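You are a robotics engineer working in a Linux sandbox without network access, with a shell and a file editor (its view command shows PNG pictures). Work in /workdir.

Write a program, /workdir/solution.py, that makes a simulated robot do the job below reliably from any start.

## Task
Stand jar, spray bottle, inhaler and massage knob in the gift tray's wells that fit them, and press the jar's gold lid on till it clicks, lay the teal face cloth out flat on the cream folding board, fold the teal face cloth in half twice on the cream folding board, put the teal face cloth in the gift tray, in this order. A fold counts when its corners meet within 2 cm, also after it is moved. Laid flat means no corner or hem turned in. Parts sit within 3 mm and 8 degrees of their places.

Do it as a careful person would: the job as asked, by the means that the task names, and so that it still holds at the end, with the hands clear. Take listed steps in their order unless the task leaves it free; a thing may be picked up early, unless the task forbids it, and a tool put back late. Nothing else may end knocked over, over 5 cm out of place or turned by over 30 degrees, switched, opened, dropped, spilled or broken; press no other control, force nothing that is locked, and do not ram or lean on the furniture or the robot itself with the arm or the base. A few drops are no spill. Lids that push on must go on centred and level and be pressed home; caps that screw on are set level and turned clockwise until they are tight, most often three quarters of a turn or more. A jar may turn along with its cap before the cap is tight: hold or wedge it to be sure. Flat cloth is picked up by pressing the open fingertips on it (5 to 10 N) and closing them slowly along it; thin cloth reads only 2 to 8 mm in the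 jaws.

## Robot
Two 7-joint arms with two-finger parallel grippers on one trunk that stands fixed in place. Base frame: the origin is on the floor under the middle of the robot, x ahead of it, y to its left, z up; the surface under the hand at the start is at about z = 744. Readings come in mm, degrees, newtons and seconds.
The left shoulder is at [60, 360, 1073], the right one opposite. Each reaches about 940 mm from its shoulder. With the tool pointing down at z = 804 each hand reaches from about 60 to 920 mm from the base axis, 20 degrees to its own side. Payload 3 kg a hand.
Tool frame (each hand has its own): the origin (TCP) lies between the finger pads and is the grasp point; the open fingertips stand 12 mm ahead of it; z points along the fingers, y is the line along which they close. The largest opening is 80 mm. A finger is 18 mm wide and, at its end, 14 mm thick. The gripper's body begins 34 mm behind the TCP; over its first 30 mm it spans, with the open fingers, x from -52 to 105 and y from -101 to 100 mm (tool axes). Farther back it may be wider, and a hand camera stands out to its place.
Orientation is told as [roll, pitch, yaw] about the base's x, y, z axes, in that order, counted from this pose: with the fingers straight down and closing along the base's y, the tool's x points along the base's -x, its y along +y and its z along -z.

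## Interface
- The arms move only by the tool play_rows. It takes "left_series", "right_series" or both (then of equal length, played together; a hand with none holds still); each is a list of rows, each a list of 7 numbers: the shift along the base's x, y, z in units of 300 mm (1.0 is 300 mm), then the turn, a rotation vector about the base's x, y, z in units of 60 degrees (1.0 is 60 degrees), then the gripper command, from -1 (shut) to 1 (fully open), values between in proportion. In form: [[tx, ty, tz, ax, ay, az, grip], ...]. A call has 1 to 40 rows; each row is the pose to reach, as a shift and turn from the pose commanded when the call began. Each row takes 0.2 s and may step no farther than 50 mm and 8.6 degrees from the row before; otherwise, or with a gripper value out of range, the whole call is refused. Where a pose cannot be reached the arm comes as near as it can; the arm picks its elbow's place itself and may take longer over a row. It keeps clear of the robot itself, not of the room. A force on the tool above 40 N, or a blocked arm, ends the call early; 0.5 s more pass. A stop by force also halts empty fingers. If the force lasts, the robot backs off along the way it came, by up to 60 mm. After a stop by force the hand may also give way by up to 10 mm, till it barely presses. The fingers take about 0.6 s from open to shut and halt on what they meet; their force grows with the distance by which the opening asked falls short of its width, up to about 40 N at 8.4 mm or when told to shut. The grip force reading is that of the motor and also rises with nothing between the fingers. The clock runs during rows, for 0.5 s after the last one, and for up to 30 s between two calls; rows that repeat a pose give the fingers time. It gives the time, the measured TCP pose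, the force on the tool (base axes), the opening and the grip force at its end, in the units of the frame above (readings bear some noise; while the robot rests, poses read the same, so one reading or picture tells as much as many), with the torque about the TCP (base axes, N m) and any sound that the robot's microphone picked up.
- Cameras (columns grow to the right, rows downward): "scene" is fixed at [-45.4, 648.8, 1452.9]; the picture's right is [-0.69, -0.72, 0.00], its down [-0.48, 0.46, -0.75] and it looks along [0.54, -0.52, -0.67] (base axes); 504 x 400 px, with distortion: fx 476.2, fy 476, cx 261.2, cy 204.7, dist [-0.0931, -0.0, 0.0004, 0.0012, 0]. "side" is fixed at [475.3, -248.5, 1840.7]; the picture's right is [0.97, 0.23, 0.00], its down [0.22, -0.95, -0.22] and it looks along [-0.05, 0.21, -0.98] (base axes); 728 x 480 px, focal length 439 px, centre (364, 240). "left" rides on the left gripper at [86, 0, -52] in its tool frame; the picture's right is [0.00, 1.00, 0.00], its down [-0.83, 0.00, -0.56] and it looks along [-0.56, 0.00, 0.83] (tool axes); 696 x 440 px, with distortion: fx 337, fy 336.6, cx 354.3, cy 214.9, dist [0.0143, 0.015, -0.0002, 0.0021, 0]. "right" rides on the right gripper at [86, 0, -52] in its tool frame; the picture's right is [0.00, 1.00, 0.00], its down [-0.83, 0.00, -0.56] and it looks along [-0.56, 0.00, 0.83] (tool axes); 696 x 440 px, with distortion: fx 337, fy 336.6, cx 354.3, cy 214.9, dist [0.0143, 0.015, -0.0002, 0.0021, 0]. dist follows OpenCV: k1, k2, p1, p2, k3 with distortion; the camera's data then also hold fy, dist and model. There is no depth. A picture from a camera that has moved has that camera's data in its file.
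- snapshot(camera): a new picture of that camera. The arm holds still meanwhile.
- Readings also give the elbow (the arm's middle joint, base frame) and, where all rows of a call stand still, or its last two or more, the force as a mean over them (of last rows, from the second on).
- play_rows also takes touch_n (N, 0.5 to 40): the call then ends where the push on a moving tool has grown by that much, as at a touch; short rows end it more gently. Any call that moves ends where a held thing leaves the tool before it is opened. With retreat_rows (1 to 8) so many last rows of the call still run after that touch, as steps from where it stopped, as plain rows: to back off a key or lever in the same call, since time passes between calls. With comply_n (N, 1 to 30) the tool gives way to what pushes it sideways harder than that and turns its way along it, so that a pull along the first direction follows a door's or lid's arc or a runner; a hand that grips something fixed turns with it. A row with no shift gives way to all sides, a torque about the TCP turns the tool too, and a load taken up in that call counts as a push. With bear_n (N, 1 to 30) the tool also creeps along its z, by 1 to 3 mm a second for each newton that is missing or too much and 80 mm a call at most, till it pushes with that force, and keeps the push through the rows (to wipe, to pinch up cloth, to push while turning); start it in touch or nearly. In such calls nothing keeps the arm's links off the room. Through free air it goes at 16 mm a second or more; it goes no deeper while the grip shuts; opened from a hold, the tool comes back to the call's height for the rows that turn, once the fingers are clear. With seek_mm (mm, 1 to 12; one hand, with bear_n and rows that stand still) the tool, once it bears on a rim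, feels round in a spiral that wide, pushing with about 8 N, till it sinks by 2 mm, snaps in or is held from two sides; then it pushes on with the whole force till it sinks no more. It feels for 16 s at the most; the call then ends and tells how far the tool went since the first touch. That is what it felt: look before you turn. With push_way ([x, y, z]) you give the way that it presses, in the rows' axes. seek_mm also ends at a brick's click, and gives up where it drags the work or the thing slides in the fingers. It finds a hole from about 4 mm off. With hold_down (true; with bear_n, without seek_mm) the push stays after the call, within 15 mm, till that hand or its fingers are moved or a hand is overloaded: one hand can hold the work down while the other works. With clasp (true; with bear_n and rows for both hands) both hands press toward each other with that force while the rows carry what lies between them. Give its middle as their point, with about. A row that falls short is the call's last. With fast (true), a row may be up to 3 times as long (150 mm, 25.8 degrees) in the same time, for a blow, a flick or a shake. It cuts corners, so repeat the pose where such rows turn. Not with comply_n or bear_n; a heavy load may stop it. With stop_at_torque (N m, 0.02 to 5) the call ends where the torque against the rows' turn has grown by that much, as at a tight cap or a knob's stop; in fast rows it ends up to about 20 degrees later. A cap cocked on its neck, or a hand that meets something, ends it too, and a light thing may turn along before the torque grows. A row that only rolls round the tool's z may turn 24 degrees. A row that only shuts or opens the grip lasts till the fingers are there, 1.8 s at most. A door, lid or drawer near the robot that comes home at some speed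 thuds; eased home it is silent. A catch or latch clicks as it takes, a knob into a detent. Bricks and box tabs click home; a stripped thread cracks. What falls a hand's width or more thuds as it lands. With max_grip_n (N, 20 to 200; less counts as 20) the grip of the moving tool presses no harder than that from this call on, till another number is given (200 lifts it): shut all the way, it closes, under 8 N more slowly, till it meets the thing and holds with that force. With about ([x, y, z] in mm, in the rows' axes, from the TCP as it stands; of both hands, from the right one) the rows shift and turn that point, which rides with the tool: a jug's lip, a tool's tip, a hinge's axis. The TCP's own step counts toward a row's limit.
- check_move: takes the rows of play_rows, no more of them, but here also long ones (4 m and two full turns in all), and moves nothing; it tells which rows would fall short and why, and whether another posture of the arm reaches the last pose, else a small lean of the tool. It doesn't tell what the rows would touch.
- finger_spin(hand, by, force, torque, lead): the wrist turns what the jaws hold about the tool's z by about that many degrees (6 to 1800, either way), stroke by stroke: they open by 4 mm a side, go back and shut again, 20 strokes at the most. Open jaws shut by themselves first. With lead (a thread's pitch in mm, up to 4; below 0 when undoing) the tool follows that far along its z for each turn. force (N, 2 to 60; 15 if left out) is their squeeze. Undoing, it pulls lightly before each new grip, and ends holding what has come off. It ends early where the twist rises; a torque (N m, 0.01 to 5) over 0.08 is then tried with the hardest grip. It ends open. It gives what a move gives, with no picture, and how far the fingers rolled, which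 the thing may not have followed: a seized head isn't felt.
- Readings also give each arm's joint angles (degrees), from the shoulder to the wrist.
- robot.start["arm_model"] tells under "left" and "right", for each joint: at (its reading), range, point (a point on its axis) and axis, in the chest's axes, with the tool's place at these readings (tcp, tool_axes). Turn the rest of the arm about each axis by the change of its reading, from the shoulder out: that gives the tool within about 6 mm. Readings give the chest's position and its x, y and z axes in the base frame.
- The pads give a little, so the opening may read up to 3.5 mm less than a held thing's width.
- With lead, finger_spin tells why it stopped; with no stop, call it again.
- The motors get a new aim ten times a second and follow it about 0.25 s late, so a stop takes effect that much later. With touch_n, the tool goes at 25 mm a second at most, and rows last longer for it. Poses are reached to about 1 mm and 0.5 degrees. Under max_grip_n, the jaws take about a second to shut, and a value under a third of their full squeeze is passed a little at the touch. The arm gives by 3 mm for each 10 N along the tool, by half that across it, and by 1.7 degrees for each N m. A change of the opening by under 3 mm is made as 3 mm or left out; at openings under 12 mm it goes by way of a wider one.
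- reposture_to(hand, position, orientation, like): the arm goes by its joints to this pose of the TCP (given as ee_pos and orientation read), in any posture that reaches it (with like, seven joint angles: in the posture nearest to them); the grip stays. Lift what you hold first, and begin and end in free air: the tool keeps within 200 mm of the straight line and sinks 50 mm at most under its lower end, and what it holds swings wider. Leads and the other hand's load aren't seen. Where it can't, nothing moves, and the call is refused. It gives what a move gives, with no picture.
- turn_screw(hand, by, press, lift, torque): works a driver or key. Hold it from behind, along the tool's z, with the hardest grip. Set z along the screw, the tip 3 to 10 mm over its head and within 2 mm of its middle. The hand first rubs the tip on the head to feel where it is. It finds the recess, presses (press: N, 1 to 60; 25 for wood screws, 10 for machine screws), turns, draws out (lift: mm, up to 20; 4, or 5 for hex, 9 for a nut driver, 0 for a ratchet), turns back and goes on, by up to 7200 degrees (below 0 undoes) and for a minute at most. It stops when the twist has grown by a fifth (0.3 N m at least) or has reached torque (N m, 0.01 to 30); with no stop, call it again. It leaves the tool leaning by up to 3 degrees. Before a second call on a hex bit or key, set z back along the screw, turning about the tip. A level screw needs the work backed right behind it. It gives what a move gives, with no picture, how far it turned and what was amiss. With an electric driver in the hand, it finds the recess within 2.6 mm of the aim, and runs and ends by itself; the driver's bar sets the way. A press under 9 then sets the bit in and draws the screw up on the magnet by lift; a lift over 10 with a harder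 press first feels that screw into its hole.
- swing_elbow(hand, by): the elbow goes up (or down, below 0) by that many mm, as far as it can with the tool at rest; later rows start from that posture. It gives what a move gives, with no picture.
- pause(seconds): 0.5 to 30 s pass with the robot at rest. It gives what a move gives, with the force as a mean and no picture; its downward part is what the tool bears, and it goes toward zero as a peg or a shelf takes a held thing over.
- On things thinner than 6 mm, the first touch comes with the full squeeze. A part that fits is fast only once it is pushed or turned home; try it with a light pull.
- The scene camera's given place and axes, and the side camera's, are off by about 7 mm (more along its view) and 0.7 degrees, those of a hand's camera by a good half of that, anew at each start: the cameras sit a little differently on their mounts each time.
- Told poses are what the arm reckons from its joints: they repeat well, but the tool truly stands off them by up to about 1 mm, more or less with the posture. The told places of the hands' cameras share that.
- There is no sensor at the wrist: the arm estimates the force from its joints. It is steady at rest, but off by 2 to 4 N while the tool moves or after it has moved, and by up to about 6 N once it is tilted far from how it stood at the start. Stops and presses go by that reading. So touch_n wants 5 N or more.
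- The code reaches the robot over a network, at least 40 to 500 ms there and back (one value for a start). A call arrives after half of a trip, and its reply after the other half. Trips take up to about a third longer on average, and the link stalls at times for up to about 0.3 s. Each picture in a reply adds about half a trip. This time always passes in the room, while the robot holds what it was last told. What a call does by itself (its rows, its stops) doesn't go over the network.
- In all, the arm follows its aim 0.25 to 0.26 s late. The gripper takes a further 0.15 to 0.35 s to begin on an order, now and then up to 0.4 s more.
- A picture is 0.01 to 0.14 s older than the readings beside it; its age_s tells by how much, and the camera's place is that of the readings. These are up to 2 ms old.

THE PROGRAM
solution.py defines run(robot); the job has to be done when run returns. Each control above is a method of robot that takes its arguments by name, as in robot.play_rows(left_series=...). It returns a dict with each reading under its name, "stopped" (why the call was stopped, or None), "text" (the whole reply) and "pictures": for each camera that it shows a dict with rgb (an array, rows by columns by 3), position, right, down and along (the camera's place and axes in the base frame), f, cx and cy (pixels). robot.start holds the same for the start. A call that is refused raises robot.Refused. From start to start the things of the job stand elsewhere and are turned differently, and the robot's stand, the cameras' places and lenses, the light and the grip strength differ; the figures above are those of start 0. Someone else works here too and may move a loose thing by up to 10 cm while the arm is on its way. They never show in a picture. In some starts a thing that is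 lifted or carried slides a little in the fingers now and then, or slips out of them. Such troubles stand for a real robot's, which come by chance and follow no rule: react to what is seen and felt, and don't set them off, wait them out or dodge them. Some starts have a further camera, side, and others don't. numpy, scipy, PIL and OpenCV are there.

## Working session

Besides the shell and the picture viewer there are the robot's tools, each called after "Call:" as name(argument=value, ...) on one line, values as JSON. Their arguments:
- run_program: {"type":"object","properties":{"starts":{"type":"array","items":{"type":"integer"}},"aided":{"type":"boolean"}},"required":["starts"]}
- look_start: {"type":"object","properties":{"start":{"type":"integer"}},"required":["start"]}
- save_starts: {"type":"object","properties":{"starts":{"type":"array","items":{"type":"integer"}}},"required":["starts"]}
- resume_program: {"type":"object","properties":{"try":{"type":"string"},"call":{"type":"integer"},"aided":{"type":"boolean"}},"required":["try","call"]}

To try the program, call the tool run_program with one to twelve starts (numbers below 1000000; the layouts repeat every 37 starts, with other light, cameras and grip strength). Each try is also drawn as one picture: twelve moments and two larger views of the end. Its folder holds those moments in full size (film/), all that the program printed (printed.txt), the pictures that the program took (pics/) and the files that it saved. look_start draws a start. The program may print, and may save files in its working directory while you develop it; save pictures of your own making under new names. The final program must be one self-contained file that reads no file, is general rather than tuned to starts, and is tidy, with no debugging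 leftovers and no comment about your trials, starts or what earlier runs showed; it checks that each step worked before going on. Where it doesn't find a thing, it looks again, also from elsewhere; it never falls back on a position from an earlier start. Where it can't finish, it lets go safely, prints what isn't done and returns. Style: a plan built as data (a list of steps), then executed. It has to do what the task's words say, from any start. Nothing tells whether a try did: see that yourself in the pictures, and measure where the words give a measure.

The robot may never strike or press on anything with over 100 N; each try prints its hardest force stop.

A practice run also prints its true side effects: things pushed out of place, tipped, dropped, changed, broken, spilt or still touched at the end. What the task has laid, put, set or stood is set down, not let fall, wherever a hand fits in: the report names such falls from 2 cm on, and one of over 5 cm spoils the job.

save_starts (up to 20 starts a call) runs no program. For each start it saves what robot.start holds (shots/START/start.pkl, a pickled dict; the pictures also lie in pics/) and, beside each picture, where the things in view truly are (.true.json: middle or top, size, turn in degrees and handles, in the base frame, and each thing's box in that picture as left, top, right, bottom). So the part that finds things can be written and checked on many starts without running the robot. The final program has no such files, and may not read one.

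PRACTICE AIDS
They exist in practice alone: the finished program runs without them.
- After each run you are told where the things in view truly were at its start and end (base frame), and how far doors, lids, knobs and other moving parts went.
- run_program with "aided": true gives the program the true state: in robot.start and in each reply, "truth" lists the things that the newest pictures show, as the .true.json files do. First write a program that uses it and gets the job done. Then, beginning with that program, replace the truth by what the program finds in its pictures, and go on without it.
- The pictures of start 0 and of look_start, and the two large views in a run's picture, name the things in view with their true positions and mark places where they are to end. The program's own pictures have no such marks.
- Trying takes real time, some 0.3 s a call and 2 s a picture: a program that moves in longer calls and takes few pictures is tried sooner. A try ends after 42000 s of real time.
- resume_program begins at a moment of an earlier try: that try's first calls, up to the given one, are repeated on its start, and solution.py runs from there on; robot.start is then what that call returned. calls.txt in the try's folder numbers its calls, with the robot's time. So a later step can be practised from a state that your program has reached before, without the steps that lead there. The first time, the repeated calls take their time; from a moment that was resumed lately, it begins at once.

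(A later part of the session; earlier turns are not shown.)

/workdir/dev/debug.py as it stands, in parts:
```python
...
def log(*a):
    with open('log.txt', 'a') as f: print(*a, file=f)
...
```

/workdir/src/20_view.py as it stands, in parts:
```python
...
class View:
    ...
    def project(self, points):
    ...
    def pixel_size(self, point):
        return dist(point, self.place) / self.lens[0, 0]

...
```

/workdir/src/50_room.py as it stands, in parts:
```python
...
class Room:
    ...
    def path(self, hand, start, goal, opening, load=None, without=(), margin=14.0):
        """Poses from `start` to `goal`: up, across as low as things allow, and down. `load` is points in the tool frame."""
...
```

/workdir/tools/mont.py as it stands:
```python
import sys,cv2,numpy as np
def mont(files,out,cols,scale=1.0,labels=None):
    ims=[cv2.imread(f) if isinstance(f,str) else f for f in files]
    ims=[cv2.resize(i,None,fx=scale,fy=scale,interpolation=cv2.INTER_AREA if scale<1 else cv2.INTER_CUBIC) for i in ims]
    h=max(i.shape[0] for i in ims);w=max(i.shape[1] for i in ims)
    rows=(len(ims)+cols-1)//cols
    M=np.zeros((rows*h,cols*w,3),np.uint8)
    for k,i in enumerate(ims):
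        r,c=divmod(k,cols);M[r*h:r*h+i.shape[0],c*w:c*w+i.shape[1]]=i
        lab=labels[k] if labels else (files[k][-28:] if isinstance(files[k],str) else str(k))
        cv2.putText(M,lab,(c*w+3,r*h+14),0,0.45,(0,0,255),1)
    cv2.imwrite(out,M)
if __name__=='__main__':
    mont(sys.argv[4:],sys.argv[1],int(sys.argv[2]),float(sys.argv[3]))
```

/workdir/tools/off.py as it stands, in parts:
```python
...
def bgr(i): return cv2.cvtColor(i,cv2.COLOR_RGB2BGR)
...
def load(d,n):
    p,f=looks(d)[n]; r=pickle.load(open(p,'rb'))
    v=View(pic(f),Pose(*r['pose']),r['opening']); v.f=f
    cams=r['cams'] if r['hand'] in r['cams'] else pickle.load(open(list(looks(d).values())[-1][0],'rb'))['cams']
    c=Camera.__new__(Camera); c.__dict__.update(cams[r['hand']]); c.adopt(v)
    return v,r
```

Call:
run_program(starts=[0,1,4,7,13,14,18,22,26,29,31,33], aided=true)

```text
start 0: the program ran to its end; ended at 422 s after 251 calls; force stops 1, the hardest at 40 N; side effects: none; picture: runs/025_start0/film.png
truly, at the start (base frame, mm): brown gift tray middle [522.0, -301.0, 755.0], turned 99.0 degrees; green balm jar middle [542.0, 438.0, 759.0], turned -14.0 degrees; sealed spray bottle middle [637.0, 462.0, 779.0], turned -94.0 degrees; white inhaler stick middle [687.0, 348.0, 773.0], turned -50.0 degrees; wooden massage knob middle [452.0, 235.0, 769.0], turned -108.0 degrees; gold lid middle [593.0, 276.0, 748.0], turned -10.0 degrees; teal face cloth middle [394.0, 374.0, 762.0], its own corners [[477.0, 422.0, 753.0], [417.0, 305.0, 743.0], [395.0, 250.0, 743.0], [434.0, 507.0, 743.0]], 28% lying open; cream folding board top [522.0, 25.0, 744.0], turned -90.0 degrees; gift tray top [554.0, -296.0, 744.0], turned 99.0 degrees; open bottle of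 rub middle [235.0, 636.0, 771.0], turned 51.0 degrees
truly, at the end (base frame, mm): brown gift tray middle [522.0, -301.0, 755.0], turned 99.0 degrees; green balm jar middle [436.0, -385.0, 763.0], turned -85.0 degrees; sealed spray bottle middle [429.0, -334.0, 783.0], turned -164.0 degrees; white inhaler stick middle [421.0, -288.0, 777.0], turned -27.0 degrees; wooden massage knob middle [414.0, -246.0, 773.0], turned -168.0 degrees; gold lid middle [436.0, -385.0, 782.0], turned 15.0 degrees; teal face cloth middle [394.0, 374.0, 762.0], its own corners [[477.0, 422.0, 753.0], [417.0, 305.0, 743.0], [395.0, 250.0, 743.0], [434.0, 507.0, 743.0]], 28% lying open; cream folding board top [522.0, 25.0, 744.0], turned -90.0 degrees; gift tray top [554.0, -296.0, 744.0], turned 99.0 degrees; blue spray box middle [375.0, -535.0, 781.0], turned 0.0 degrees; purple roll-on box middle [379.0, -603.0, 781.0], turned 0.0 degrees; open bottle of rub middle [235.0, 636.0, 771.0], turned 51.0 degrees; yellow balm box middle [375.0, -671.0, 781.0], turned 0.0 degrees; open bottle of rub middle [175.0, 636.0, 771.0], turned 4.0 degrees; small blue tray middle [175.0, 665.0, 747.0], turned -90.0 degrees; open bottle of rub middle [115.0, 636.0, 771.0], turned -43.0 degrees
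Could not set the gold lid on the jar: row 1 steps farther than a row can; nothing moved
Could not set the gold lid on the jar: the gold lid could not be set down

start 1: the program ran to its end; ended at 548 s after 312 calls; force stops 0; side effects: none; picture: runs/025_start1/film.png
truly, at the start (base frame, mm): brown gift tray middle [689.0, -291.0, 755.0], turned -91.0 degrees; green balm jar middle [891.0, 276.0, 759.0], turned -138.0 degrees; sealed spray bottle middle [798.0, 361.0, 779.0], turned -75.0 degrees; white inhaler stick middle [810.0, 260.0, 773.0], turned 42.0 degrees; wooden massage knob middle [923.0, 364.0, 769.0], turned 65.0 degrees; gold lid middle [752.0, 249.0, 748.0], turned -129.0 degrees; teal face cloth middle [579.0, 387.0, 765.0], its own corners [[666.0, 423.0, 743.0], [584.0, 329.0, 743.0], [652.0, 299.0, 743.0], [577.0, 499.0, 746.0]], 25% lying open; cream folding board top [722.0, 25.0, 744.0], turned -90.0 degrees; gift tray top [656.0, -290.0, 744.0], turned -91.0 degrees; open bottle of rub middle [435.0, 636.0, 771.0], turned 51.0 degrees
truly, at the end (base frame, mm): brown gift tray middle [691.0, -290.0, 755.0], turned -91.0 degrees; green balm jar middle [790.0, -222.0, 763.0], turned 176.0 degrees; sealed spray bottle middle [790.0, -275.0, 783.0], turned -52.0 degrees; white inhaler stick middle [788.0, -321.0, 777.0], turned 42.0 degrees; wooden massage knob middle [788.0, -364.0, 773.0], turned 26.0 degrees; gold lid middle [790.0, -222.0, 782.0], turned -92.0 degrees; teal face cloth middle [579.0, 387.0, 765.0], its own corners [[666.0, 423.0, 743.0], [584.0, 329.0, 743.0], [652.0, 299.0, 743.0], [577.0, 499.0, 746.0]], 25% lying open; cream folding board top [722.0, 25.0, 744.0], turned -90.0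 degrees; gift tray top [658.0, -289.0, 744.0], turned -91.0 degrees; open bottle of rub middle [315.0, 636.0, 771.0], turned -43.0 degrees; open bottle of rub middle [375.0, 636.0, 771.0], turned 4.0 degrees; open bottle of rub middle [435.0, 636.0, 771.0], turned 51.0 degrees; open bottle of rub middle [315.0, 694.0, 771.0], turned 98.0 degrees; open bottle of rub middle [375.0, 694.0, 771.0], turned 145.0 degrees; small blue tray middle [375.0, 665.0, 747.0], turned -90.0 degrees; open bottle of rub middle [435.0, 694.0, 771.0], turned -168.0 degrees
Could not set the gold lid on the jar: row 1 steps farther than a row can; nothing moved

start 4: the program ran to its end; ended at 168 s after 97 calls; force stops 0; side effects: none; picture: runs/025_start4/film.png
truly, at the start (base frame, mm): brown gift tray middle [638.0, -138.0, 755.0], turned -89.0 degrees; green balm jar middle [778.0, 421.0, 759.0], turned -141.0 degrees; sealed spray bottle middle [646.0, 400.0, 779.0], turned -91.0 degrees; white inhaler stick middle [613.0, 451.0, 773.0], turned -20.0 degrees; wooden massage knob middle [763.0, 569.0, 769.0], turned -160.0 degrees; gold lid middle [764.0, 498.0, 748.0], turned 99.0 degrees; teal face cloth middle [532.0, 540.0, 764.0], its own corners [[614.0, 592.0, 756.0], [550.0, 469.0, 744.0], [522.0, 406.0, 765.0], [566.0, 656.0, 743.0]], 25% lying open; cream folding board top [622.0, 175.0, 744.0], turned -90.0 degrees; gift tray top [606.0, -138.0, 744.0], turned -89.0 degrees; open bottle of rub middle [215.0, 786.0, 771.0], turned -43.0 degrees; open bottle of rub middle [275.0, 786.0, 771.0], turned 4.0 degrees; open bottle of rub middle [215.0, 844.0, 771.0], turned 98.0 degrees; open bottle of rub middle [275.0, 844.0, 771.0], turned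 145.0 degrees; open bottle of rub middle [335.0, 786.0, 771.0], turned 51.0 degrees; small blue tray middle [275.0, 815.0, 747.0], turned -90.0 degrees; open bottle of rub middle [335.0, 844.0, 771.0], turned -168.0 degrees
truly, at the end (base frame, mm): brown gift tray middle [638.0, -138.0, 755.0], turned -89.0 degrees; green balm jar middle [736.0, -67.0, 763.0], turned -141.0 degrees; sealed spray bottle middle [736.0, -119.0, 783.0], turned -141.0 degrees; white inhaler stick middle [664.0, -83.0, 752.0], turned -115.0 degrees; wooden massage knob middle [763.0, 569.0, 769.0], turned -160.0 degrees; gold lid middle [764.0, 498.0, 748.0], turned 99.0 degrees; teal face cloth middle [532.0, 540.0, 764.0], its own corners [[614.0, 592.0, 756.0], [550.0, 469.0, 744.0], [522.0, 406.0, 765.0], [566.0, 656.0, 743.0]], 25% lying open; cream folding board top [622.0, 175.0, 744.0], turned -90.0 degrees; gift tray top [606.0, -138.0, 744.0], turned -89.0 degrees; yellow balm box middle [475.0, -521.0, 781.0], turned 0.0 degrees; purple roll-on box middle [479.0, -453.0, 781.0], turned 0.0 degrees; blue spray box middle [475.0, -385.0, 781.0], turned 0.0 degrees; red inhaler box middle [479.0, -589.0, 781.0], turned 0.0 degrees; open bottle of rub middle [335.0, 786.0, 771.0], turned 51.0 degrees; open bottle of rub middle [275.0, 786.0, 771.0], turned 4.0 degrees; open bottle of rub middle [215.0, 786.0, 771.0], turned -43.0 degrees
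truly, parts that move: small brown order carton left bottom flap turns from 90 (shut) to 0 (open) degrees: 0 at the start, 0 to 0 on the way, 0 at the end
Could not stand the inhaler in its well: no hand finds room to move the inhaler
Could not stand the inhaler in its well: no hand finds room to move the inhaler
Could not stand the inhaler in its well: no hand finds room to move the inhaler
Could not stand the inhaler in its well: no hand finds room to move the inhaler
Could not stand the inhaler in its well: no hand finds room to move the inhaler
Could not stand the inhaler in its well: no hand finds room to move the inhaler
Could not stand the inhaler in its well: no hand finds room to move the inhaler
Could not stand the inhaler in its well: no hand finds room to move the inhaler
Could not stand the inhaler in its well: no hand finds room to move the inhaler
Could not stand the inhaler in its well: no hand finds room to move the inhaler
Could not stand the inhaler in its well: no hand finds room to move the inhaler
Not done: stand the inhaler in its well; stand the massage knob in its well; set the gold lid on the jar; press the lid till it clicks; check the things in the tray

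start 7: the program ran to its end; ended at 269 s after 132 calls; force stops 0; side effects: none; picture: runs/025_start7/film.png
truly, at the start (base frame, mm): brown gift tray middle [650.0, -208.0, 755.0], turned 77.0 degrees; green balm jar middle [658.0, 466.0, 759.0], turned 133.0 degrees; sealed spray bottle middle [760.0, 340.0, 779.0], turned 83.0 degrees; white inhaler stick middle [759.0, 474.0, 773.0], turned 17.0 degrees; wooden massage knob middle [668.0, 548.0, 769.0], turned 27.0 degrees; gold lid middle [659.0, 357.0, 748.0], turned 39.0 degrees; teal face cloth middle [501.0, 465.0, 766.0], its own corners [[580.0, 514.0, 743.0], [509.0, 414.0, 744.0], [477.0, 348.0, 760.0], [530.0, 561.0, 743.0]], 24% lying open; cream folding board top [622.0, 125.0, 744.0], turned -90.0 degrees; gift tray top [682.0, -216.0, 744.0], turned 77.0 degrees
truly, at the end (base frame, mm): brown gift tray middle [650.0, -208.0, 755.0], turned 77.0 degrees; green balm jar middle [539.0, -254.0, 763.0], turned 93.0 degrees; sealed spray bottle middle [551.0, -202.0, 783.0], turned 5.0 degrees; white inhaler stick middle [564.0, -156.0, 777.0], turned 20.0 degrees; wooden massage knob middle [572.0, -115.0, 773.0], turned -49.0 degrees; gold lid middle [545.0, -177.0, 783.0], turned -20.0 degrees; teal face cloth middle [501.0, 465.0, 766.0], its own corners [[580.0, 514.0, 743.0], [509.0, 414.0, 744.0], [477.0, 348.0, 760.0], [530.0, 561.0, 743.0]], 24% lying open; cream folding board top [622.0, 125.0, 744.0], turned -90.0 degrees; gift tray top [682.0, -216.0, 744.0], turned 77.0 degrees; purple roll-on box middle [479.0, -503.0, 781.0], turned 0.0 degrees; blue spray box middle [475.0, -435.0, 781.0], turned 0.0 degrees; yellow balm box middle [475.0, -571.0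, 781.0], turned 0.0 degrees; red inhaler box middle [479.0, -639.0, 781.0], turned 0.0 degrees; open bottle of rub middle [215.0, 736.0, 771.0], turned -43.0 degrees; small blue tray middle [275.0, 765.0, 747.0], turned -90.0 degrees
Could not set the gold lid on the jar: no hand finds room to move the gold lid
Could not set the gold lid on the jar: no hand finds room to move the gold lid
Could not set the gold lid on the jar: no hand finds room to move the gold lid
Could not set the gold lid on the jar: no hand finds room to move the gold lid
Could not set the gold lid on the jar: no hand finds room to move the gold lid
Could not set the gold lid on the jar: no hand finds room to move the gold lid
Could not set the gold lid on the jar: no hand finds room to move the gold lid
Could not set the gold lid on the jar: no hand finds room to move the gold lid
Could not set the gold lid on the jar: no hand finds room to move the gold lid
Could not set the gold lid on the jar: no hand finds room to move the gold lid
Could not set the gold lid on the jar: no hand finds room to move the gold lid
Not done: set the gold lid on the jar; press the lid till it clicks; check the things in the tray

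start 13: the program ran to its end; ended at 346 s after 208 calls; force stops 1, the hardest at 40 N; side effects: none; picture: runs/025_start13/film.png
truly, at the start (base frame, mm): brown gift tray middle [472.0, -170.0, 755.0], turned -95.0 degrees; green balm jar middle [687.0, 493.0, 759.0], turned 131.0 degrees; sealed spray bottle middle [617.0, 592.0, 779.0], turned -99.0 degrees; white inhaler stick middle [606.0, 460.0, 773.0], turned 42.0 degrees; wooden massage knob middle [493.0, 643.0, 769.0], turned 71.0 degrees; gold lid middle [480.0, 383.0, 748.0], turned 116.0 degrees; teal face cloth middle [390.0, 529.0, 763.0], its own corners [[492.0, 547.0, 752.0], [400.0, 472.0, 743.0], [418.0, 429.0, 746.0], [443.0, 617.0, 744.0]], 24% lying open; cream folding board top [522.0, 175.0, 744.0], turned -90.0 degrees; gift tray top [440.0, -167.0, 744.0], turned -95.0 degrees
truly, at the end (base frame, mm): brown gift tray middle [473.0, -170.0, 755.0], turned -95.0 degrees; green balm jar middle [577.0, -109.0, 763.0], turned 111.0 degrees; sealed spray bottle middle [572.0, -161.0, 783.0], turned 133.0 degrees; white inhaler stick middle [570.0, -205.0, 777.0], turned -39.0 degrees; wooden massage knob middle [564.0, -249.0, 773.0], turned -40.0 degrees; gold lid middle [577.0, -109.0, 782.0], turned -48.0 degrees; teal face cloth middle [390.0, 529.0, 763.0], its own corners [[492.0, 547.0, 752.0], [400.0, 472.0, 743.0], [418.0, 429.0, 746.0], [443.0, 617.0, 744.0]], 24% lying open; cream folding board top [522.0, 175.0, 744.0], turned -90.0 degrees; gift tray top [441.0, -167.0, 744.0], turned -95.0 degrees; purple roll-on box middle [379.0, -453.0, 781.0], turned 0.0 degrees; yellow balm box middle [375.0, -521.0, 781.0], turned 0.0 degrees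; blue spray box middle [375.0, -385.0, 781.0], turned 0.0 degrees; red inhaler box middle [379.0, -589.0, 781.0], turned 0.0 degrees; carton leaflet middle [644.0, -535.0, 873.0], turned -90.0 degrees; small brown order carton left bottom flap middle [323.0, -740.0, 748.0], turned to 0.0 degrees (shut 90.0, open 0.0); small brown order carton left wall middle [410.0, -740.0, 748.0], turned to 2.0 degrees (shut 90.0, open 0.0)
truly, parts that move: small brown order carton left wall turns from 90 (shut) to 0 (open) degrees: 2 at the start, 2 to 2 on the way, 2 at the end; small brown order carton left bottom flap turns from 90 (shut) to 0 (open) degrees: 0 at the start, 0 to 0 on the way, 0 at the end
Could not set the gold lid on the jar: row 1 steps farther than a row can; nothing moved

start 14: the program ran to its end; ended at 402 s after 236 calls; force stops 0; side effects: none; picture: runs/025_start14/film.png
truly, at the start (base frame, mm): brown gift tray middle [560.0, 12.0, 755.0], turned -86.0 degrees; green balm jar middle [735.0, 735.0, 759.0], turned 141.0 degrees; sealed spray bottle middle [529.0, 586.0, 779.0], turned 28.0 degrees; white inhaler stick middle [666.0, 697.0, 773.0], turned 85.0 degrees; wooden massage knob middle [660.0, 638.0, 769.0], turned 77.0 degrees; gold lid middle [592.0, 575.0, 748.0], turned 178.0 degrees; teal face cloth middle [428.0, 712.0, 764.0], its own corners [[528.0, 731.0, 743.0], [439.0, 657.0, 743.0], [366.0, 677.0, 796.0], [456.0, 837.0, 742.0]], 24% lying open; cream folding board top [572.0, 325.0, 744.0], turned -90.0 degrees; gift tray top [528.0, 10.0, 744.0], turned -86.0 degrees; blue spray box middle [425.0, -235.0, 781.0], turned 0.0 degrees
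truly, at the end (base frame, mm): brown gift tray middle [561.0, 11.0, 755.0], turned -86.0 degrees; green balm jar middle [654.0, 87.0, 763.0], turned 131.0 degrees; sealed spray bottle middle [658.0, 35.0, 783.0], turned -53.0 degrees; white inhaler stick middle [660.0, -10.0, 777.0], turned -3.0 degrees; wooden massage knob middle [663.0, -54.0, 773.0], turned 50.0 degrees; gold lid middle [655.0, 87.0, 783.0], turned 91.0 degrees; teal face cloth middle [428.0, 712.0, 764.0], its own corners [[528.0, 731.0, 743.0], [439.0, 657.0, 743.0], [366.0, 677.0, 796.0], [456.0, 837.0, 742.0]], 24% lying open; cream folding board top [572.0, 325.0, 744.0], turned -90.0 degrees; gift tray top [528.0, 9.0, 744.0], turned -86.0 degrees; red inhaler box middle [429.0, -439.0, 781.0], turned 0.0 degrees; yellow balm box middle [425.0, -371.0, 781.0], turned 0.0 degrees; small brown order carton left bottom flap middle [373.0, -590.0, 748.0], turned to 0.0 degrees (shut 90.0, open 0.0); purple roll-on box middle [429.0, -303.0, 781.0], turned 0.0 degrees; small brown order carton front bottom flap middle [369.0, -615.0, 742.0], turned to 0.0 degrees (shut 90.0, open 0.0); small brown order carton left wall middle [460.0, -590.0, 748.0], turned to 2.0 degrees (shut 90.0, open 0.0); small brown order carton middle [460.0, -615.0, 742.0], turned -90.0 degrees
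truly, parts that move: small brown order carton left top flap turns from 90 (shut) to 0 (open) degrees: 0 at the start, 0 to 0 on the way, 0 at the end; small brown order carton front top flap turns from 90 (shut) to 0 (open) degrees: 0 at the start, 0 to 0 on the way, 0 at the end; small brown order carton left wall turns from 90 (shut) to 0 (open) degrees: 2 at the start, 2 to 2 on the way, 2 at the end; small brown order carton left bottom flap turns from 90 (shut) to 0 (open) degrees: 0 at the start, 0 to 0 on the way, 0 at the end; small brown order carton front bottom flap turns from 90 (shut) to 0 (open) degrees: 0 at the start, 0 to 0 on the way, 0 at the end
Could not set the gold lid on the jar: the gold lid could not be set down

start 18: the program ran to its end; ended at 306 s after 180 calls; force stops 0; side effects: none; picture: runs/025_start18/film.png
truly, at the start (base frame, mm): brown gift tray middle [509.0, -141.0, 755.0], turned -87.0 degrees; green balm jar middle [707.0, 461.0, 759.0], turned -83.0 degrees; sealed spray bottle middle [726.0, 525.0, 779.0], turned 124.0 degrees; white inhaler stick middle [641.0, 500.0, 773.0], turned -93.0 degrees; wooden massage knob middle [719.0, 651.0, 769.0], turned -66.0 degrees; gold lid middle [571.0, 420.0, 748.0], turned -8.0 degrees; teal face cloth middle [438.0, 485.0, 764.0], its own corners [[535.0, 501.0, 743.0], [443.0, 423.0, 743.0], [468.0, 387.0, 743.0], [490.0, 599.0, 743.0]], 25% lying open; cream folding board top [572.0, 175.0, 744.0], turned -90.0 degrees; gift tray top [476.0, -142.0, 744.0], turned -87.0 degrees
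truly, at the end (base frame, mm): brown gift tray middle [509.0, -141.0, 755.0], turned -87.0 degrees; green balm jar middle [603.0, -66.0, 763.0], turned -123.0 degrees; sealed spray bottle middle [606.0, -120.0, 783.0], turned 66.0 degrees; white inhaler stick middle [608.0, -163.0, 777.0], turned -163.0 degrees; wooden massage knob middle [609.0, -208.0, 773.0], turned 60.0 degrees; gold lid middle [599.0, 1.0, 752.0], turned -127.0 degrees; teal face cloth middle [438.0, 485.0, 764.0], its own corners [[535.0, 501.0, 743.0], [443.0, 423.0, 743.0], [468.0, 387.0, 743.0], [490.0, 599.0, 743.0]], 25% lying open; cream folding board top [572.0, 175.0, 744.0], turned -90.0 degrees; gift tray top [476.0, -142.0, 744.0], turned -87.0 degrees; purple roll-on box middle [429.0, -453.0, 781.0], turned 0.0 degrees; yellow balm box middle [425.0, -521.0, 781.0], turned 0.0 degrees; blue spray box middle [425.0, -385.0, 781.0], turned 0.0 degrees; red inhaler box middle [429.0, -589.0, 781.0], turned 0.0 degrees; open bottle of rub middle [285.0, 786.0, 771.0], turned 51.0 degrees; open bottle of rub middle [225.0, 786.0, 771.0], turned 4.0 degrees; open bottle of rub middle [165.0, 786.0, 771.0], turned -43.0 degrees
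truly, parts that move: small brown order carton left bottom flap turns from 90 (shut) to 0 (open) degrees: 0 at the start, 0 to 0 on the way, 0 at the end
Could not set the gold lid on the jar: no hand finds room to move the gold lid
Could not set the gold lid on the jar: no hand finds room to move the gold lid
Could not set the gold lid on the jar: no hand finds room to move the gold lid
Could not set the gold lid on the jar: no hand finds room to move the gold lid
Could not set the gold lid on the jar: no hand finds room to move the gold lid
Could not set the gold lid on the jar: no hand finds room to move the gold lid
Could not set the gold lid on the jar: no hand finds room to move the gold lid
Could not set the gold lid on the jar: no hand finds room to move the gold lid
Could not set the gold lid on the jar: no hand finds room to move the gold lid
Could not set the gold lid on the jar: no hand finds room to move the gold lid
Could not set the gold lid on the jar: no hand finds room to move the gold lid
Not done: set the gold lid on the jar; press the lid till it clicks; check the things in the tray

start 22: the program ran to its end; ended at 398 s after 201 calls; force stops 0; side effects: none; picture: runs/025_start22/film.png
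truly, at the start (base frame, mm): brown gift tray middle [712.0, -238.0, 755.0], turned -87.0 degrees; green balm jar middle [859.0, 283.0, 759.0], turned 44.0 degrees; sealed spray bottle middle [784.0, 277.0, 779.0], turned -133.0 degrees; white inhaler stick middle [780.0, 424.0, 773.0], turned 170.0 degrees; wooden massage knob middle [838.0, 494.0, 769.0], turned -148.0 degrees; gold lid middle [816.0, 359.0, 748.0], turned -159.0 degrees; teal face cloth middle [543.0, 451.0, 762.0], its own corners [[644.0, 469.0, 743.0], [559.0, 391.0, 743.0], [548.0, 336.0, 753.0], [572.0, 593.0, 750.0]], 26% lying open; cream folding board top [672.0, 75.0, 744.0], turned -90.0 degrees; gift tray top [680.0, -239.0, 744.0], turned -87.0 degrees; open bottle of rub middle [265.0, 744.0, 771.0], turned 98.0 degrees; open bottle of rub middle [265.0, 686.0, 771.0], turned -43.0 degrees; open bottle of rub middle [325.0, 744.0, 771.0], turned 145.0 degrees; open bottle of rub middle [325.0, 686.0, 771.0], turned 4.0 degrees; open bottle of rub middle [385.0, 744.0, 771.0], turned -168.0 degrees; open bottle of rub middle [385.0, 686.0, 771.0], turned 51.0 degrees; small blue tray middle [325.0, 715.0, 747.0], turned -90.0 degrees
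truly, at the end (base frame, mm): brown gift tray middle [714.0, -236.0, 755.0], turned -87.0 degrees; green balm jar middle [807.0, -161.0, 763.0], turned -4.0 degrees; sealed spray bottle middle [810.0, -214.0, 783.0], turned 109.0 degrees; white inhaler stick middle [813.0, -260.0, 777.0], turned 141.0 degrees; wooden massage knob middle [814.0, -302.0, 773.0], turned 102.0 degrees; gold lid middle [807.0, -161.0, 782.0], turned 170.0 degrees; teal face cloth middle [543.0, 451.0, 762.0], its own corners [[644.0, 469.0, 743.0], [559.0, 391.0, 743.0], [548.0, 336.0, 753.0], [572.0, 593.0, 750.0]], 26% lying open; cream folding board top [672.0, 75.0, 744.0], turned -90.0 degrees; gift tray top [681.0, -238.0, 744.0], turned -87.0 degrees; open bottle of rub middle [325.0, 686.0, 771.0], turned 4.0 degrees; open bottle of rub middle [385.0, 686.0, 771.0], turned 51.0 degrees; open bottle of rub middle [265.0, 686.0, 771.0], turned -43.0 degrees; blue spray box middle [525.0, -485.0, 781.0], turned 0.0 degrees; open bottle of rub middle [325.0, 744.0, 771.0], turned 145.0 degrees; purple roll-on box middle [529.0, -553.0, 781.0], turned 0.0 degrees; open bottle of rub middle [385.0, 744.0, 771.0], turned -168.0 degrees

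start 26: the program ran to its end; ended at 358 s after 236 calls; force stops 1, the hardest at 40 N; side effects: none; picture: runs/025_start26/film.png
truly, at the start (base frame, mm): brown gift tray middle [666.0, -44.0, 755.0], turned -89.0 degrees; green balm jar middle [558.0, 494.0, 759.0], turned -125.0 degrees; sealed spray bottle middle [643.0, 501.0, 779.0], turned -17.0 degrees; white inhaler stick middle [807.0, 583.0, 773.0], turned 27.0 degrees; wooden massage knob middle [741.0, 671.0, 769.0], turned -114.0 degrees; gold lid middle [772.0, 527.0, 748.0], turned -174.0 degrees; teal face cloth middle [569.0, 651.0, 764.0], its own corners [[659.0, 671.0, 746.0], [552.0, 589.0, 743.0], [548.0, 520.0, 743.0], [621.0, 747.0, 743.0]], 24% lying open; cream folding board top [672.0, 275.0, 744.0], turned -90.0 degrees; gift tray top [634.0, -45.0, 744.0], turned -89.0 degrees; blue spray box middle [525.0, -285.0, 781.0], turned 0.0 degrees; purple roll-on box middle [529.0, -353.0, 781.0], turned 0.0 degrees
truly, at the end (base frame, mm): brown gift tray middle [667.0, -44.0, 755.0], turned -89.0 degrees; green balm jar middle [763.0, 28.0, 763.0], turned 165.0 degrees; sealed spray bottle middle [765.0, -26.0, 783.0], turned -27.0 degrees; white inhaler stick middle [765.0, -71.0, 777.0], turned 33.0 degrees; wooden massage knob middle [767.0, -114.0, 773.0], turned 156.0 degrees; gold lid middle [763.0, 28.0, 782.0], turned -137.0 degrees; teal face cloth middle [569.0, 651.0, 764.0], its own corners [[659.0, 671.0, 746.0], [552.0, 589.0, 743.0], [548.0, 520.0, 743.0], [621.0, 747.0, 743.0]], 24% lying open; cream folding board top [672.0, 275.0, 744.0], turned -90.0 degrees; gift tray top [635.0, -45.0, 744.0], turned -89.0 degrees; red inhaler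 box middle [529.0, -489.0, 781.0], turned 0.0 degrees; yellow balm box middle [525.0, -421.0, 781.0], turned 0.0 degrees; purple roll-on box middle [529.0, -353.0, 781.0], turned 0.0 degrees; small brown order carton left bottom flap middle [473.0, -640.0, 748.0], turned to 0.0 degrees (shut 90.0, open 0.0); blue spray box middle [525.0, -285.0, 781.0], turned 0.0 degrees; small brown order carton front bottom flap middle [469.0, -665.0, 742.0], turned to 0.0 degrees (shut 90.0, open 0.0); small brown order carton left wall middle [560.0, -640.0, 748.0], turned to 2.0 degrees (shut 90.0, open 0.0)
truly, parts that move: small brown order carton left bottom flap turns from 90 (shut) to 0 (open) degrees: 0 at the start, 0 to 0 on the way, 0 at the end; small brown order carton left wall turns from 90 (shut) to 0 (open) degrees: 2 at the start, 2 to 2 on the way, 2 at the end; small brown order carton front bottom flap turns from 90 (shut) to 0 (open) degrees: 0 at the start, 0 to 0 on the way, 0 at the end

start 29: the program ran to its end; ended at 588 s after 301 calls; force stops 0; side effects: none; picture: runs/025_start29/film.png
truly, at the start (base frame, mm): brown gift tray middle [633.0, -262.0, 755.0], turned 84.0 degrees; green balm jar middle [756.0, 479.0, 759.0], turned -73.0 degrees; sealed spray bottle middle [690.0, 498.0, 779.0], turned -164.0 degrees; white inhaler stick middle [761.0, 565.0, 773.0], turned 40.0 degrees; wooden massage knob middle [556.0, 332.0, 769.0], turned 26.0 degrees; gold lid middle [645.0, 411.0, 748.0], turned 73.0 degrees; teal face cloth middle [481.0, 381.0, 763.0], its own corners [[573.0, 428.0, 743.0], [551.0, 347.0, 743.0], [445.0, 246.0, 755.0], [506.0, 463.0, 761.0]], 30% lying open; cream folding board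 top [572.0, 75.0, 744.0], turned -90.0 degrees; gift tray top [665.0, -265.0, 744.0], turned 84.0 degrees; open bottle of rub middle [285.0, 744.0, 771.0], turned -168.0 degrees; open bottle of rub middle [225.0, 744.0, 771.0], turned 145.0 degrees; open bottle of rub middle [285.0, 686.0, 771.0], turned 51.0 degrees; open bottle of rub middle [225.0, 686.0, 771.0], turned 4.0 degrees; open bottle of rub middle [165.0, 744.0, 771.0], turned 98.0 degrees; open bottle of rub middle [165.0, 686.0, 771.0], turned -43.0 degrees; small blue tray middle [225.0, 715.0, 747.0], turned -90.0 degrees
truly, at the end (base frame, mm): brown gift tray middle [633.0, -261.0, 755.0], turned 84.0 degrees; green balm jar middle [529.0, -319.0, 763.0], turned 168.0 degrees; sealed spray bottle middle [534.0, -267.0, 783.0], turned 126.0 degrees; white inhaler stick middle [539.0, -223.0, 777.0], turned -40.0 degrees; wooden massage knob middle [543.0, -178.0, 773.0], turned -10.0 degrees; gold lid middle [529.0, -319.0, 782.0], turned 94.0 degrees; teal face cloth middle [516.0, -43.0, 758.0], its own corners [[573.0, 54.0, 747.0], [550.0, -163.0, 762.0], [452.0, -117.0, 757.0], [555.0, 54.0, 753.0]], 46% lying open; cream folding board top [572.0, 75.0, 744.0], turned -90.0 degrees; gift tray top [666.0, -265.0, 744.0], turned 84.0 degrees; blue spray box middle [425.0, -485.0, 781.0], turned 0.0 degrees; purple roll-on box middle [429.0, -553.0, 781.0], turned 0.0 degrees; open bottle of rub middle [285.0, 686.0, 771.0], turned 51.0 degrees; yellow balm box middle [425.0, -621.0, 781.0], turned 0.0 degrees; open bottle of rub middle [225.0, 686.0, 771.0], turned 4.0 degrees; open bottle of rub middle [285.0, 744.0, 771.0], turned -168.0 degrees; red inhaler box middle [429.0, -689.0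, 781.0], turned 0.0 degrees
Could not set the gold lid on the jar: the gold lid could not be set down
Could not set the gold lid on the jar: the gold lid could not be set down
Could not set the gold lid on the jar: the gold lid could not be set down

start 31: the program ran to its end; ended at 326 s after 187 calls; force stops 0; side effects: none; picture: runs/025_start31/film.png
truly, at the start (base frame, mm): brown gift tray middle [649.0, -298.0, 755.0], turned -88.0 degrees; green balm jar middle [731.0, 460.0, 759.0], turned -26.0 degrees; sealed spray bottle middle [799.0, 449.0, 779.0], turned -94.0 degrees; white inhaler stick middle [674.0, 450.0, 773.0], turned 128.0 degrees; wooden massage knob middle [683.0, 325.0, 769.0], turned -99.0 degrees; gold lid middle [579.0, 260.0, 748.0], turned 125.0 degrees; teal face cloth middle [506.0, 392.0, 767.0], its own corners [[592.0, 431.0, 746.0], [521.0, 340.0, 743.0], [466.0, 291.0, 751.0], [524.0, 502.0, 743.0]], 23% lying open; cream folding board top [622.0, 25.0, 744.0], turned -90.0 degrees; gift tray top [617.0, -300.0, 744.0], turned -88.0 degrees
truly, at the end (base frame, mm): brown gift tray middle [649.0, -299.0, 755.0], turned -88.0 degrees; green balm jar middle [744.0, -225.0, 763.0], turned -115.0 degrees; sealed spray bottle middle [747.0, -277.0, 783.0], turned 19.0 degrees; white inhaler stick middle [695.0, -247.0, 777.0], turned 7.0 degrees; wooden massage knob middle [683.0, 325.0, 769.0], turned -99.0 degrees; gold lid middle [579.0, 260.0, 748.0], turned 125.0 degrees; teal face cloth middle [506.0, 392.0, 767.0], its own corners [[592.0, 431.0, 746.0], [521.0, 340.0, 743.0], [466.0, 291.0, 751.0], [524.0, 502.0, 743.0]], 23% lying open; cream folding board top [622.0, 25.0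, 744.0], turned -90.0 degrees; gift tray top [617.0, -300.0, 744.0], turned -88.0 degrees; blue spray box middle [475.0, -535.0, 781.0], turned 0.0 degrees; purple roll-on box middle [479.0, -603.0, 781.0], turned 0.0 degrees; open bottle of rub middle [335.0, 636.0, 771.0], turned 51.0 degrees; yellow balm box middle [475.0, -671.0, 781.0], turned 0.0 degrees; open bottle of rub middle [275.0, 636.0, 771.0], turned 4.0 degrees; open bottle of rub middle [335.0, 694.0, 771.0], turned -168.0 degrees; red inhaler box middle [479.0, -739.0, 781.0], turned 0.0 degrees
Could not stand the inhaler in its well: the inhaler was not found
          ~^^^^^^^^^^^^^^^
  File "solution.py", line 1472, in pack
    if self.at_place(thing):
       ~~~~~~~~~~~~~^^^^^^^
  File "solution.py", line 1485, in at_place
    stance = self.room.stances[thing]
             ~~~~~~~~~~~~~~~~~^^^^^^^
KeyError: <<run_path>.Thing object at 0x7fe18ad6b4d0>

start 33: the program ran to its end; ended at 93 s after 49 calls; force stops 0; side effects: none; picture: runs/025_start33/film.png
truly, at the start (base frame, mm): brown gift tray middle [656.0, -114.0, 755.0], turned -91.0 degrees; green balm jar middle [797.0, 471.0, 759.0], turned -166.0 degrees; sealed spray bottle middle [645.0, 467.0, 779.0], turned -35.0 degrees; white inhaler stick middle [749.0, 532.0, 773.0], turned -7.0 degrees; wooden massage knob middle [773.0, 609.0, 769.0], turned -158.0 degrees; gold lid middle [609.0, 540.0, 748.0], turned 27.0 degrees; teal face cloth middle [490.0, 619.0, 761.0], its own corners [[603.0, 615.0, 754.0], [512.0, 551.0, 743.0], [432.0, 503.0, 748.0], [475.0, 755.0, 746.0]], 32% lying open; cream folding board top [622.0, 225.0, 744.0], turned -90.0 degrees; gift tray top [623.0, -113.0, 744.0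], turned -91.0 degrees; open bottle of rub middle [335.0, 836.0, 771.0], turned 51.0 degrees; open bottle of rub middle [275.0, 836.0, 771.0], turned 4.0 degrees; open bottle of rub middle [335.0, 894.0, 771.0], turned -168.0 degrees; small blue tray middle [275.0, 865.0, 747.0], turned -90.0 degrees
truly, at the end (base frame, mm): brown gift tray middle [655.0, -114.0, 755.0], turned -91.0 degrees; green balm jar middle [754.0, -46.0, 763.0], turned -166.0 degrees; sealed spray bottle middle [728.0, 1.0, 773.0], turned -66.0 degrees; white inhaler stick middle [749.0, 532.0, 773.0], turned -7.0 degrees; wooden massage knob middle [773.0, 609.0, 769.0], turned -158.0 degrees; gold lid middle [609.0, 540.0, 748.0], turned 27.0 degrees; teal face cloth middle [490.0, 619.0, 761.0], its own corners [[603.0, 615.0, 754.0], [512.0, 551.0, 743.0], [432.0, 503.0, 748.0], [475.0, 755.0, 746.0]], 32% lying open; cream folding board top [622.0, 225.0, 744.0], turned -90.0 degrees; gift tray top [623.0, -114.0, 744.0], turned -91.0 degrees; yellow balm box middle [475.0, -471.0, 781.0], turned 0.0 degrees; red inhaler box middle [479.0, -539.0, 781.0], turned 0.0 degrees; purple roll-on box middle [479.0, -403.0, 781.0], turned 0.0 degrees; blue spray box middle [475.0, -335.0, 781.0], turned 0.0 degrees; small brown order carton left bottom flap middle [423.0, -690.0, 748.0], turned to 0.0 degrees (shut 90.0, open 0.0); open bottle of rub middle [335.0, 836.0, 771.0], turned 51.0 degrees; small brown order carton front bottom flap middle [419.0, -715.0, 742.0], turned to 0.0 degrees (shut 90.0, open 0.0)
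truly, parts that move: small brown order carton left bottom flap turns from 90 (shut) to 0 (open) degrees: 0 at the start, 0 to 0 on the way, 0 at the end; small brown order carton left wall turns from 90 (shut) to 0 (open) degrees: 2 at the start, 2 to 2 on the way, 2 at the end; small brown order carton front bottom flap turns from 90 (shut) to 0 (open) degrees: 0 at the start, 0 to 0 on the way, 0 at the end
Could not stand the spray bottle in its well: no hand finds room to move the spray bottle
Could not stand the spray bottle in its well: no hand finds room to move the spray bottle
Could not stand the spray bottle in its well: no hand finds room to move the spray bottle
Could not stand the spray bottle in its well: no hand finds room to move the spray bottle
Could not stand the spray bottle in its well: no hand finds room to move the spray bottle
Could not stand the spray bottle in its well: no hand finds room to move the spray bottle
Could not stand the spray bottle in its well: no hand finds room to move the spray bottle
Could not stand the spray bottle in its well: no hand finds room to move the spray bottle
Could not stand the spray bottle in its well: no hand finds room to move the spray bottle
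Could not stand the spray bottle in its well: no hand finds room to move the spray bottle
Could not stand the spray bottle in its well: no hand finds room to move the spray bottle
Not done: stand the spray bottle in its well; stand the inhaler in its well; stand the massage knob in its well; set the gold lid on the jar; press the lid till it clicks; check the things in the tray
```

```bash
cd /workdir; cat > tools/rig.sh <<'E'
#!/bin/bash
# rig.sh run [from-pattern]
grep -E "^SABOTAGE|^examine|^> (take|set_down|search_thing|empty|press_lid|check)|^< (take|accept|feel_in)|REFUSED|Error|force on the tool (rose|was|above)|above 40|left the tool|^> pack" /workdir/runs/$1/log.txt | sed -E 's/\.0\b//g; s/ +/ /g; s/^(#[0-9]+).*(above 40|left the tool).*/\1 \2/; s/^> //; s/^< take True/+/; s/^< take False/-/; s/^< accept /acc:/; s/^< feel_in /in:/; s/(spray|massage|gold) //g; s/(\.[0-9])[0-9]+/\1/g; s/examine 0 .*/ex0/' | tr '\n' ';' | cut -c1-${2:-2500}; echo
E
chmod +x tools/rig.sh; for s in 0 1 13 14; do echo "== $s"; tools/rig.sh 025_start$s 9000 | sed 's/.*pack lid;SAB/SAB/' | grep -o "pack lid.*" | cut -c1-1500; done
```

```text
== 0
pack lid;take lid G(36,left,18,-10);+;SABOTAGE lid 18 26 [ 482.1 -193.5 831.9];search_thing lid;examine 2.9 [ 501.6 -133.5 755.5] 24.4 10.7;take lid G(59,left,22,-169.2);search_thing lid;examine 2.9 [ 501.6 -134.2 753.2] 26.4 -6.6;REFUSED play_rows row 1 steps farther than a row can; nothing moved;empty_hands;pack lid;take lid G(40,right,0,-6.6);+;set_down [391.6 25.1 744. ];empty_hands;set_down;pack lid;take lid G(47,right,0,-6.5);+;set_down [391.6 25.1 744. ];take lid G(26,right,0,50);+;in:True;acc:True;press_lid;check_things;
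== 1
pack lid;take lid G(28,left,0,-60);+;set_down [592.8 24.8 744. ];take lid G(26,right,0,40);+;SABOTAGE lid 5 13 [656.2 -55.8 799. ];search_thing lid;examine 2.9 [613.1 -13.2 754.9] 29.2 47.3;take lid G(76,left,22,-132.6);search_thing lid;examine 2.9 [613.9 -14.7 754.4] 27.9 -13.3;REFUSED play_rows row 1 steps farther than a row can; nothing moved;empty_hands;pack lid;take lid G(71,left,-18,-13.3);+;set_down [682.8 24.8 744. ];take lid G(26,right,0,30);+;in:True;acc:True;press_lid;check_things;
== 13
pack lid;take lid G(29,left,0,90);+;#150 left the tool;REFUSED play_rows row 1 steps farther than a row can; nothing moved;empty_hands;set_down;search_thing lid;examine 2.9 [511.2 183. 750.8] 28.1 -51.6;pack lid;take lid G(126,right,22,128.3);+;set_down [392.7 55.4 744. ];take lid G(26,left,0,-40);+;in:True;acc:True;press_lid;check_things;
== 14
pack lid;take lid G(25,left,0,20);+;SABOTAGE lid 5 19 [603.4 497.9 780.4];search_thing lid;examine 2.9 [608. 533.6 750. ] 25.0 1.6;take lid G(106,left,0,1.6);+;set_down [622.4 444.8 744. ];empty_hands;set_down;pack lid;take lid G(106,left,0,1.1);+;set_down [622.4 444.8 744. ];take lid G(26,left,0,10);+;in:True;acc:True;press_lid;check_things;
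```

```bash
cd /workdir; cat > tools/crop.py <<'E'
"""crop.py run:call:thing ... : crops round the thing's true place -> scratch/m.png"""
import sys; sys.path.insert(0,'/workdir/tools')
from off import *
ims=[];labs=[]
for a in sys.argv[1:]:
    d,n,name=a.split(':'); d='/workdir/runs/'+d
    for n in n.split(','):
        v,r=load(d,int(n)); T=[t for t in r['truth'] if name in t['name'] and 'box' not in t['name'] and 'rub' not in t['name']][0]
        c=v.project(np.array(T['centre'],float)); h=int(np.clip(60/v.pixel_size(T['centre']),40,200))
        im=cv2.getRectSubPix(bgr(v.rgb),(2*h,2*h),tuple(np.clip(c,0,(695,439)).tolist()))
        ims.append(cv2.resize(im,(280,280),interpolation=cv2.INTER_CUBIC)); labs.append(f"{d.split('start')[1]} #{n} z{T['centre'][2]:.0f}")
mont(ims,'/workdir/scratch/m.png',5,1.0,labs)
E
a=""; for s in 0 1 13 14 18 7 29 22 26; do n=$(grep -E "^#[0-9]+ look|^examine [1-9]|^> search_thing" runs/025_start$s/log.txt | awk '/search_thing gold/{f=1} /search_thing [^g]/{f=0} /look/{p=q;q=substr($1,2)} /^examine/{if(f&&!d){print p","q; d=1}}'); [ -n "$n" ] && a="$a 025_start$s:$n:lid"; done; echo $a; python3 tools/crop.py $a; grep -B6 -m1 REFUSED runs/025_start0/log.txt | cut -c1-250;  grep -B4 -m1 REFUSED runs/025_start13/log.txt | cut -c1-420
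```

```text
025_start0:186,188:lid 025_start1:257,259:lid 025_start13:156,158:lid 025_start14:185,187:lid 025_start18:176,179:lid 025_start7:129,131:lid 025_start29:229,231:lid 025_start26:206,208:lid
< examine True
< search True
< search_thing None
#203 [346.5 +11s] 12  R [329.5, -479.9, 1099.2] [0.1, 0.1, 0.1] w80.0 g0.1 F[0.6, 1.8, -2.6] J[-9, -50, -12, 156, -10, 74, -14] 
#204 [351.9 +15s] 24  L [495.3, -94.4, 844.0] [-0.4, -20.8, -159.6] w59.9 g0.1 F[0.0, 1.1, -0.5] J[37, 36, 6, 100, 18, 55, -129] 
#205 [353.1 +4s] 3  L [505.8, -132.3, 816.0] [0.3, -22.0, -169.2] w59.9 g0.0 F[-1.4, 0.5, 2.5] J[37, 46, 8, 87, 14, 61, -134] 
REFUSED play_rows row 1 steps farther than a row can; nothing moved
< take True
> put_lid_on
> carry [ 577.1 -108.   774. ] 60 (jar)
#150 [249.7 +12s] 16  L [527.3, 149.6, 809.1] [0.4, 0.1, 4.0] w23.6 g0.1 F[-1.6, -0.9, 0.5] J[-17, 29, 38, 132, -38, 30, 55] stopped in row 15 (left hand): the held thing left the tool; the commanded pose is now the measured one
REFUSED play_rows row 1 steps farther than a row can; nothing moved
```

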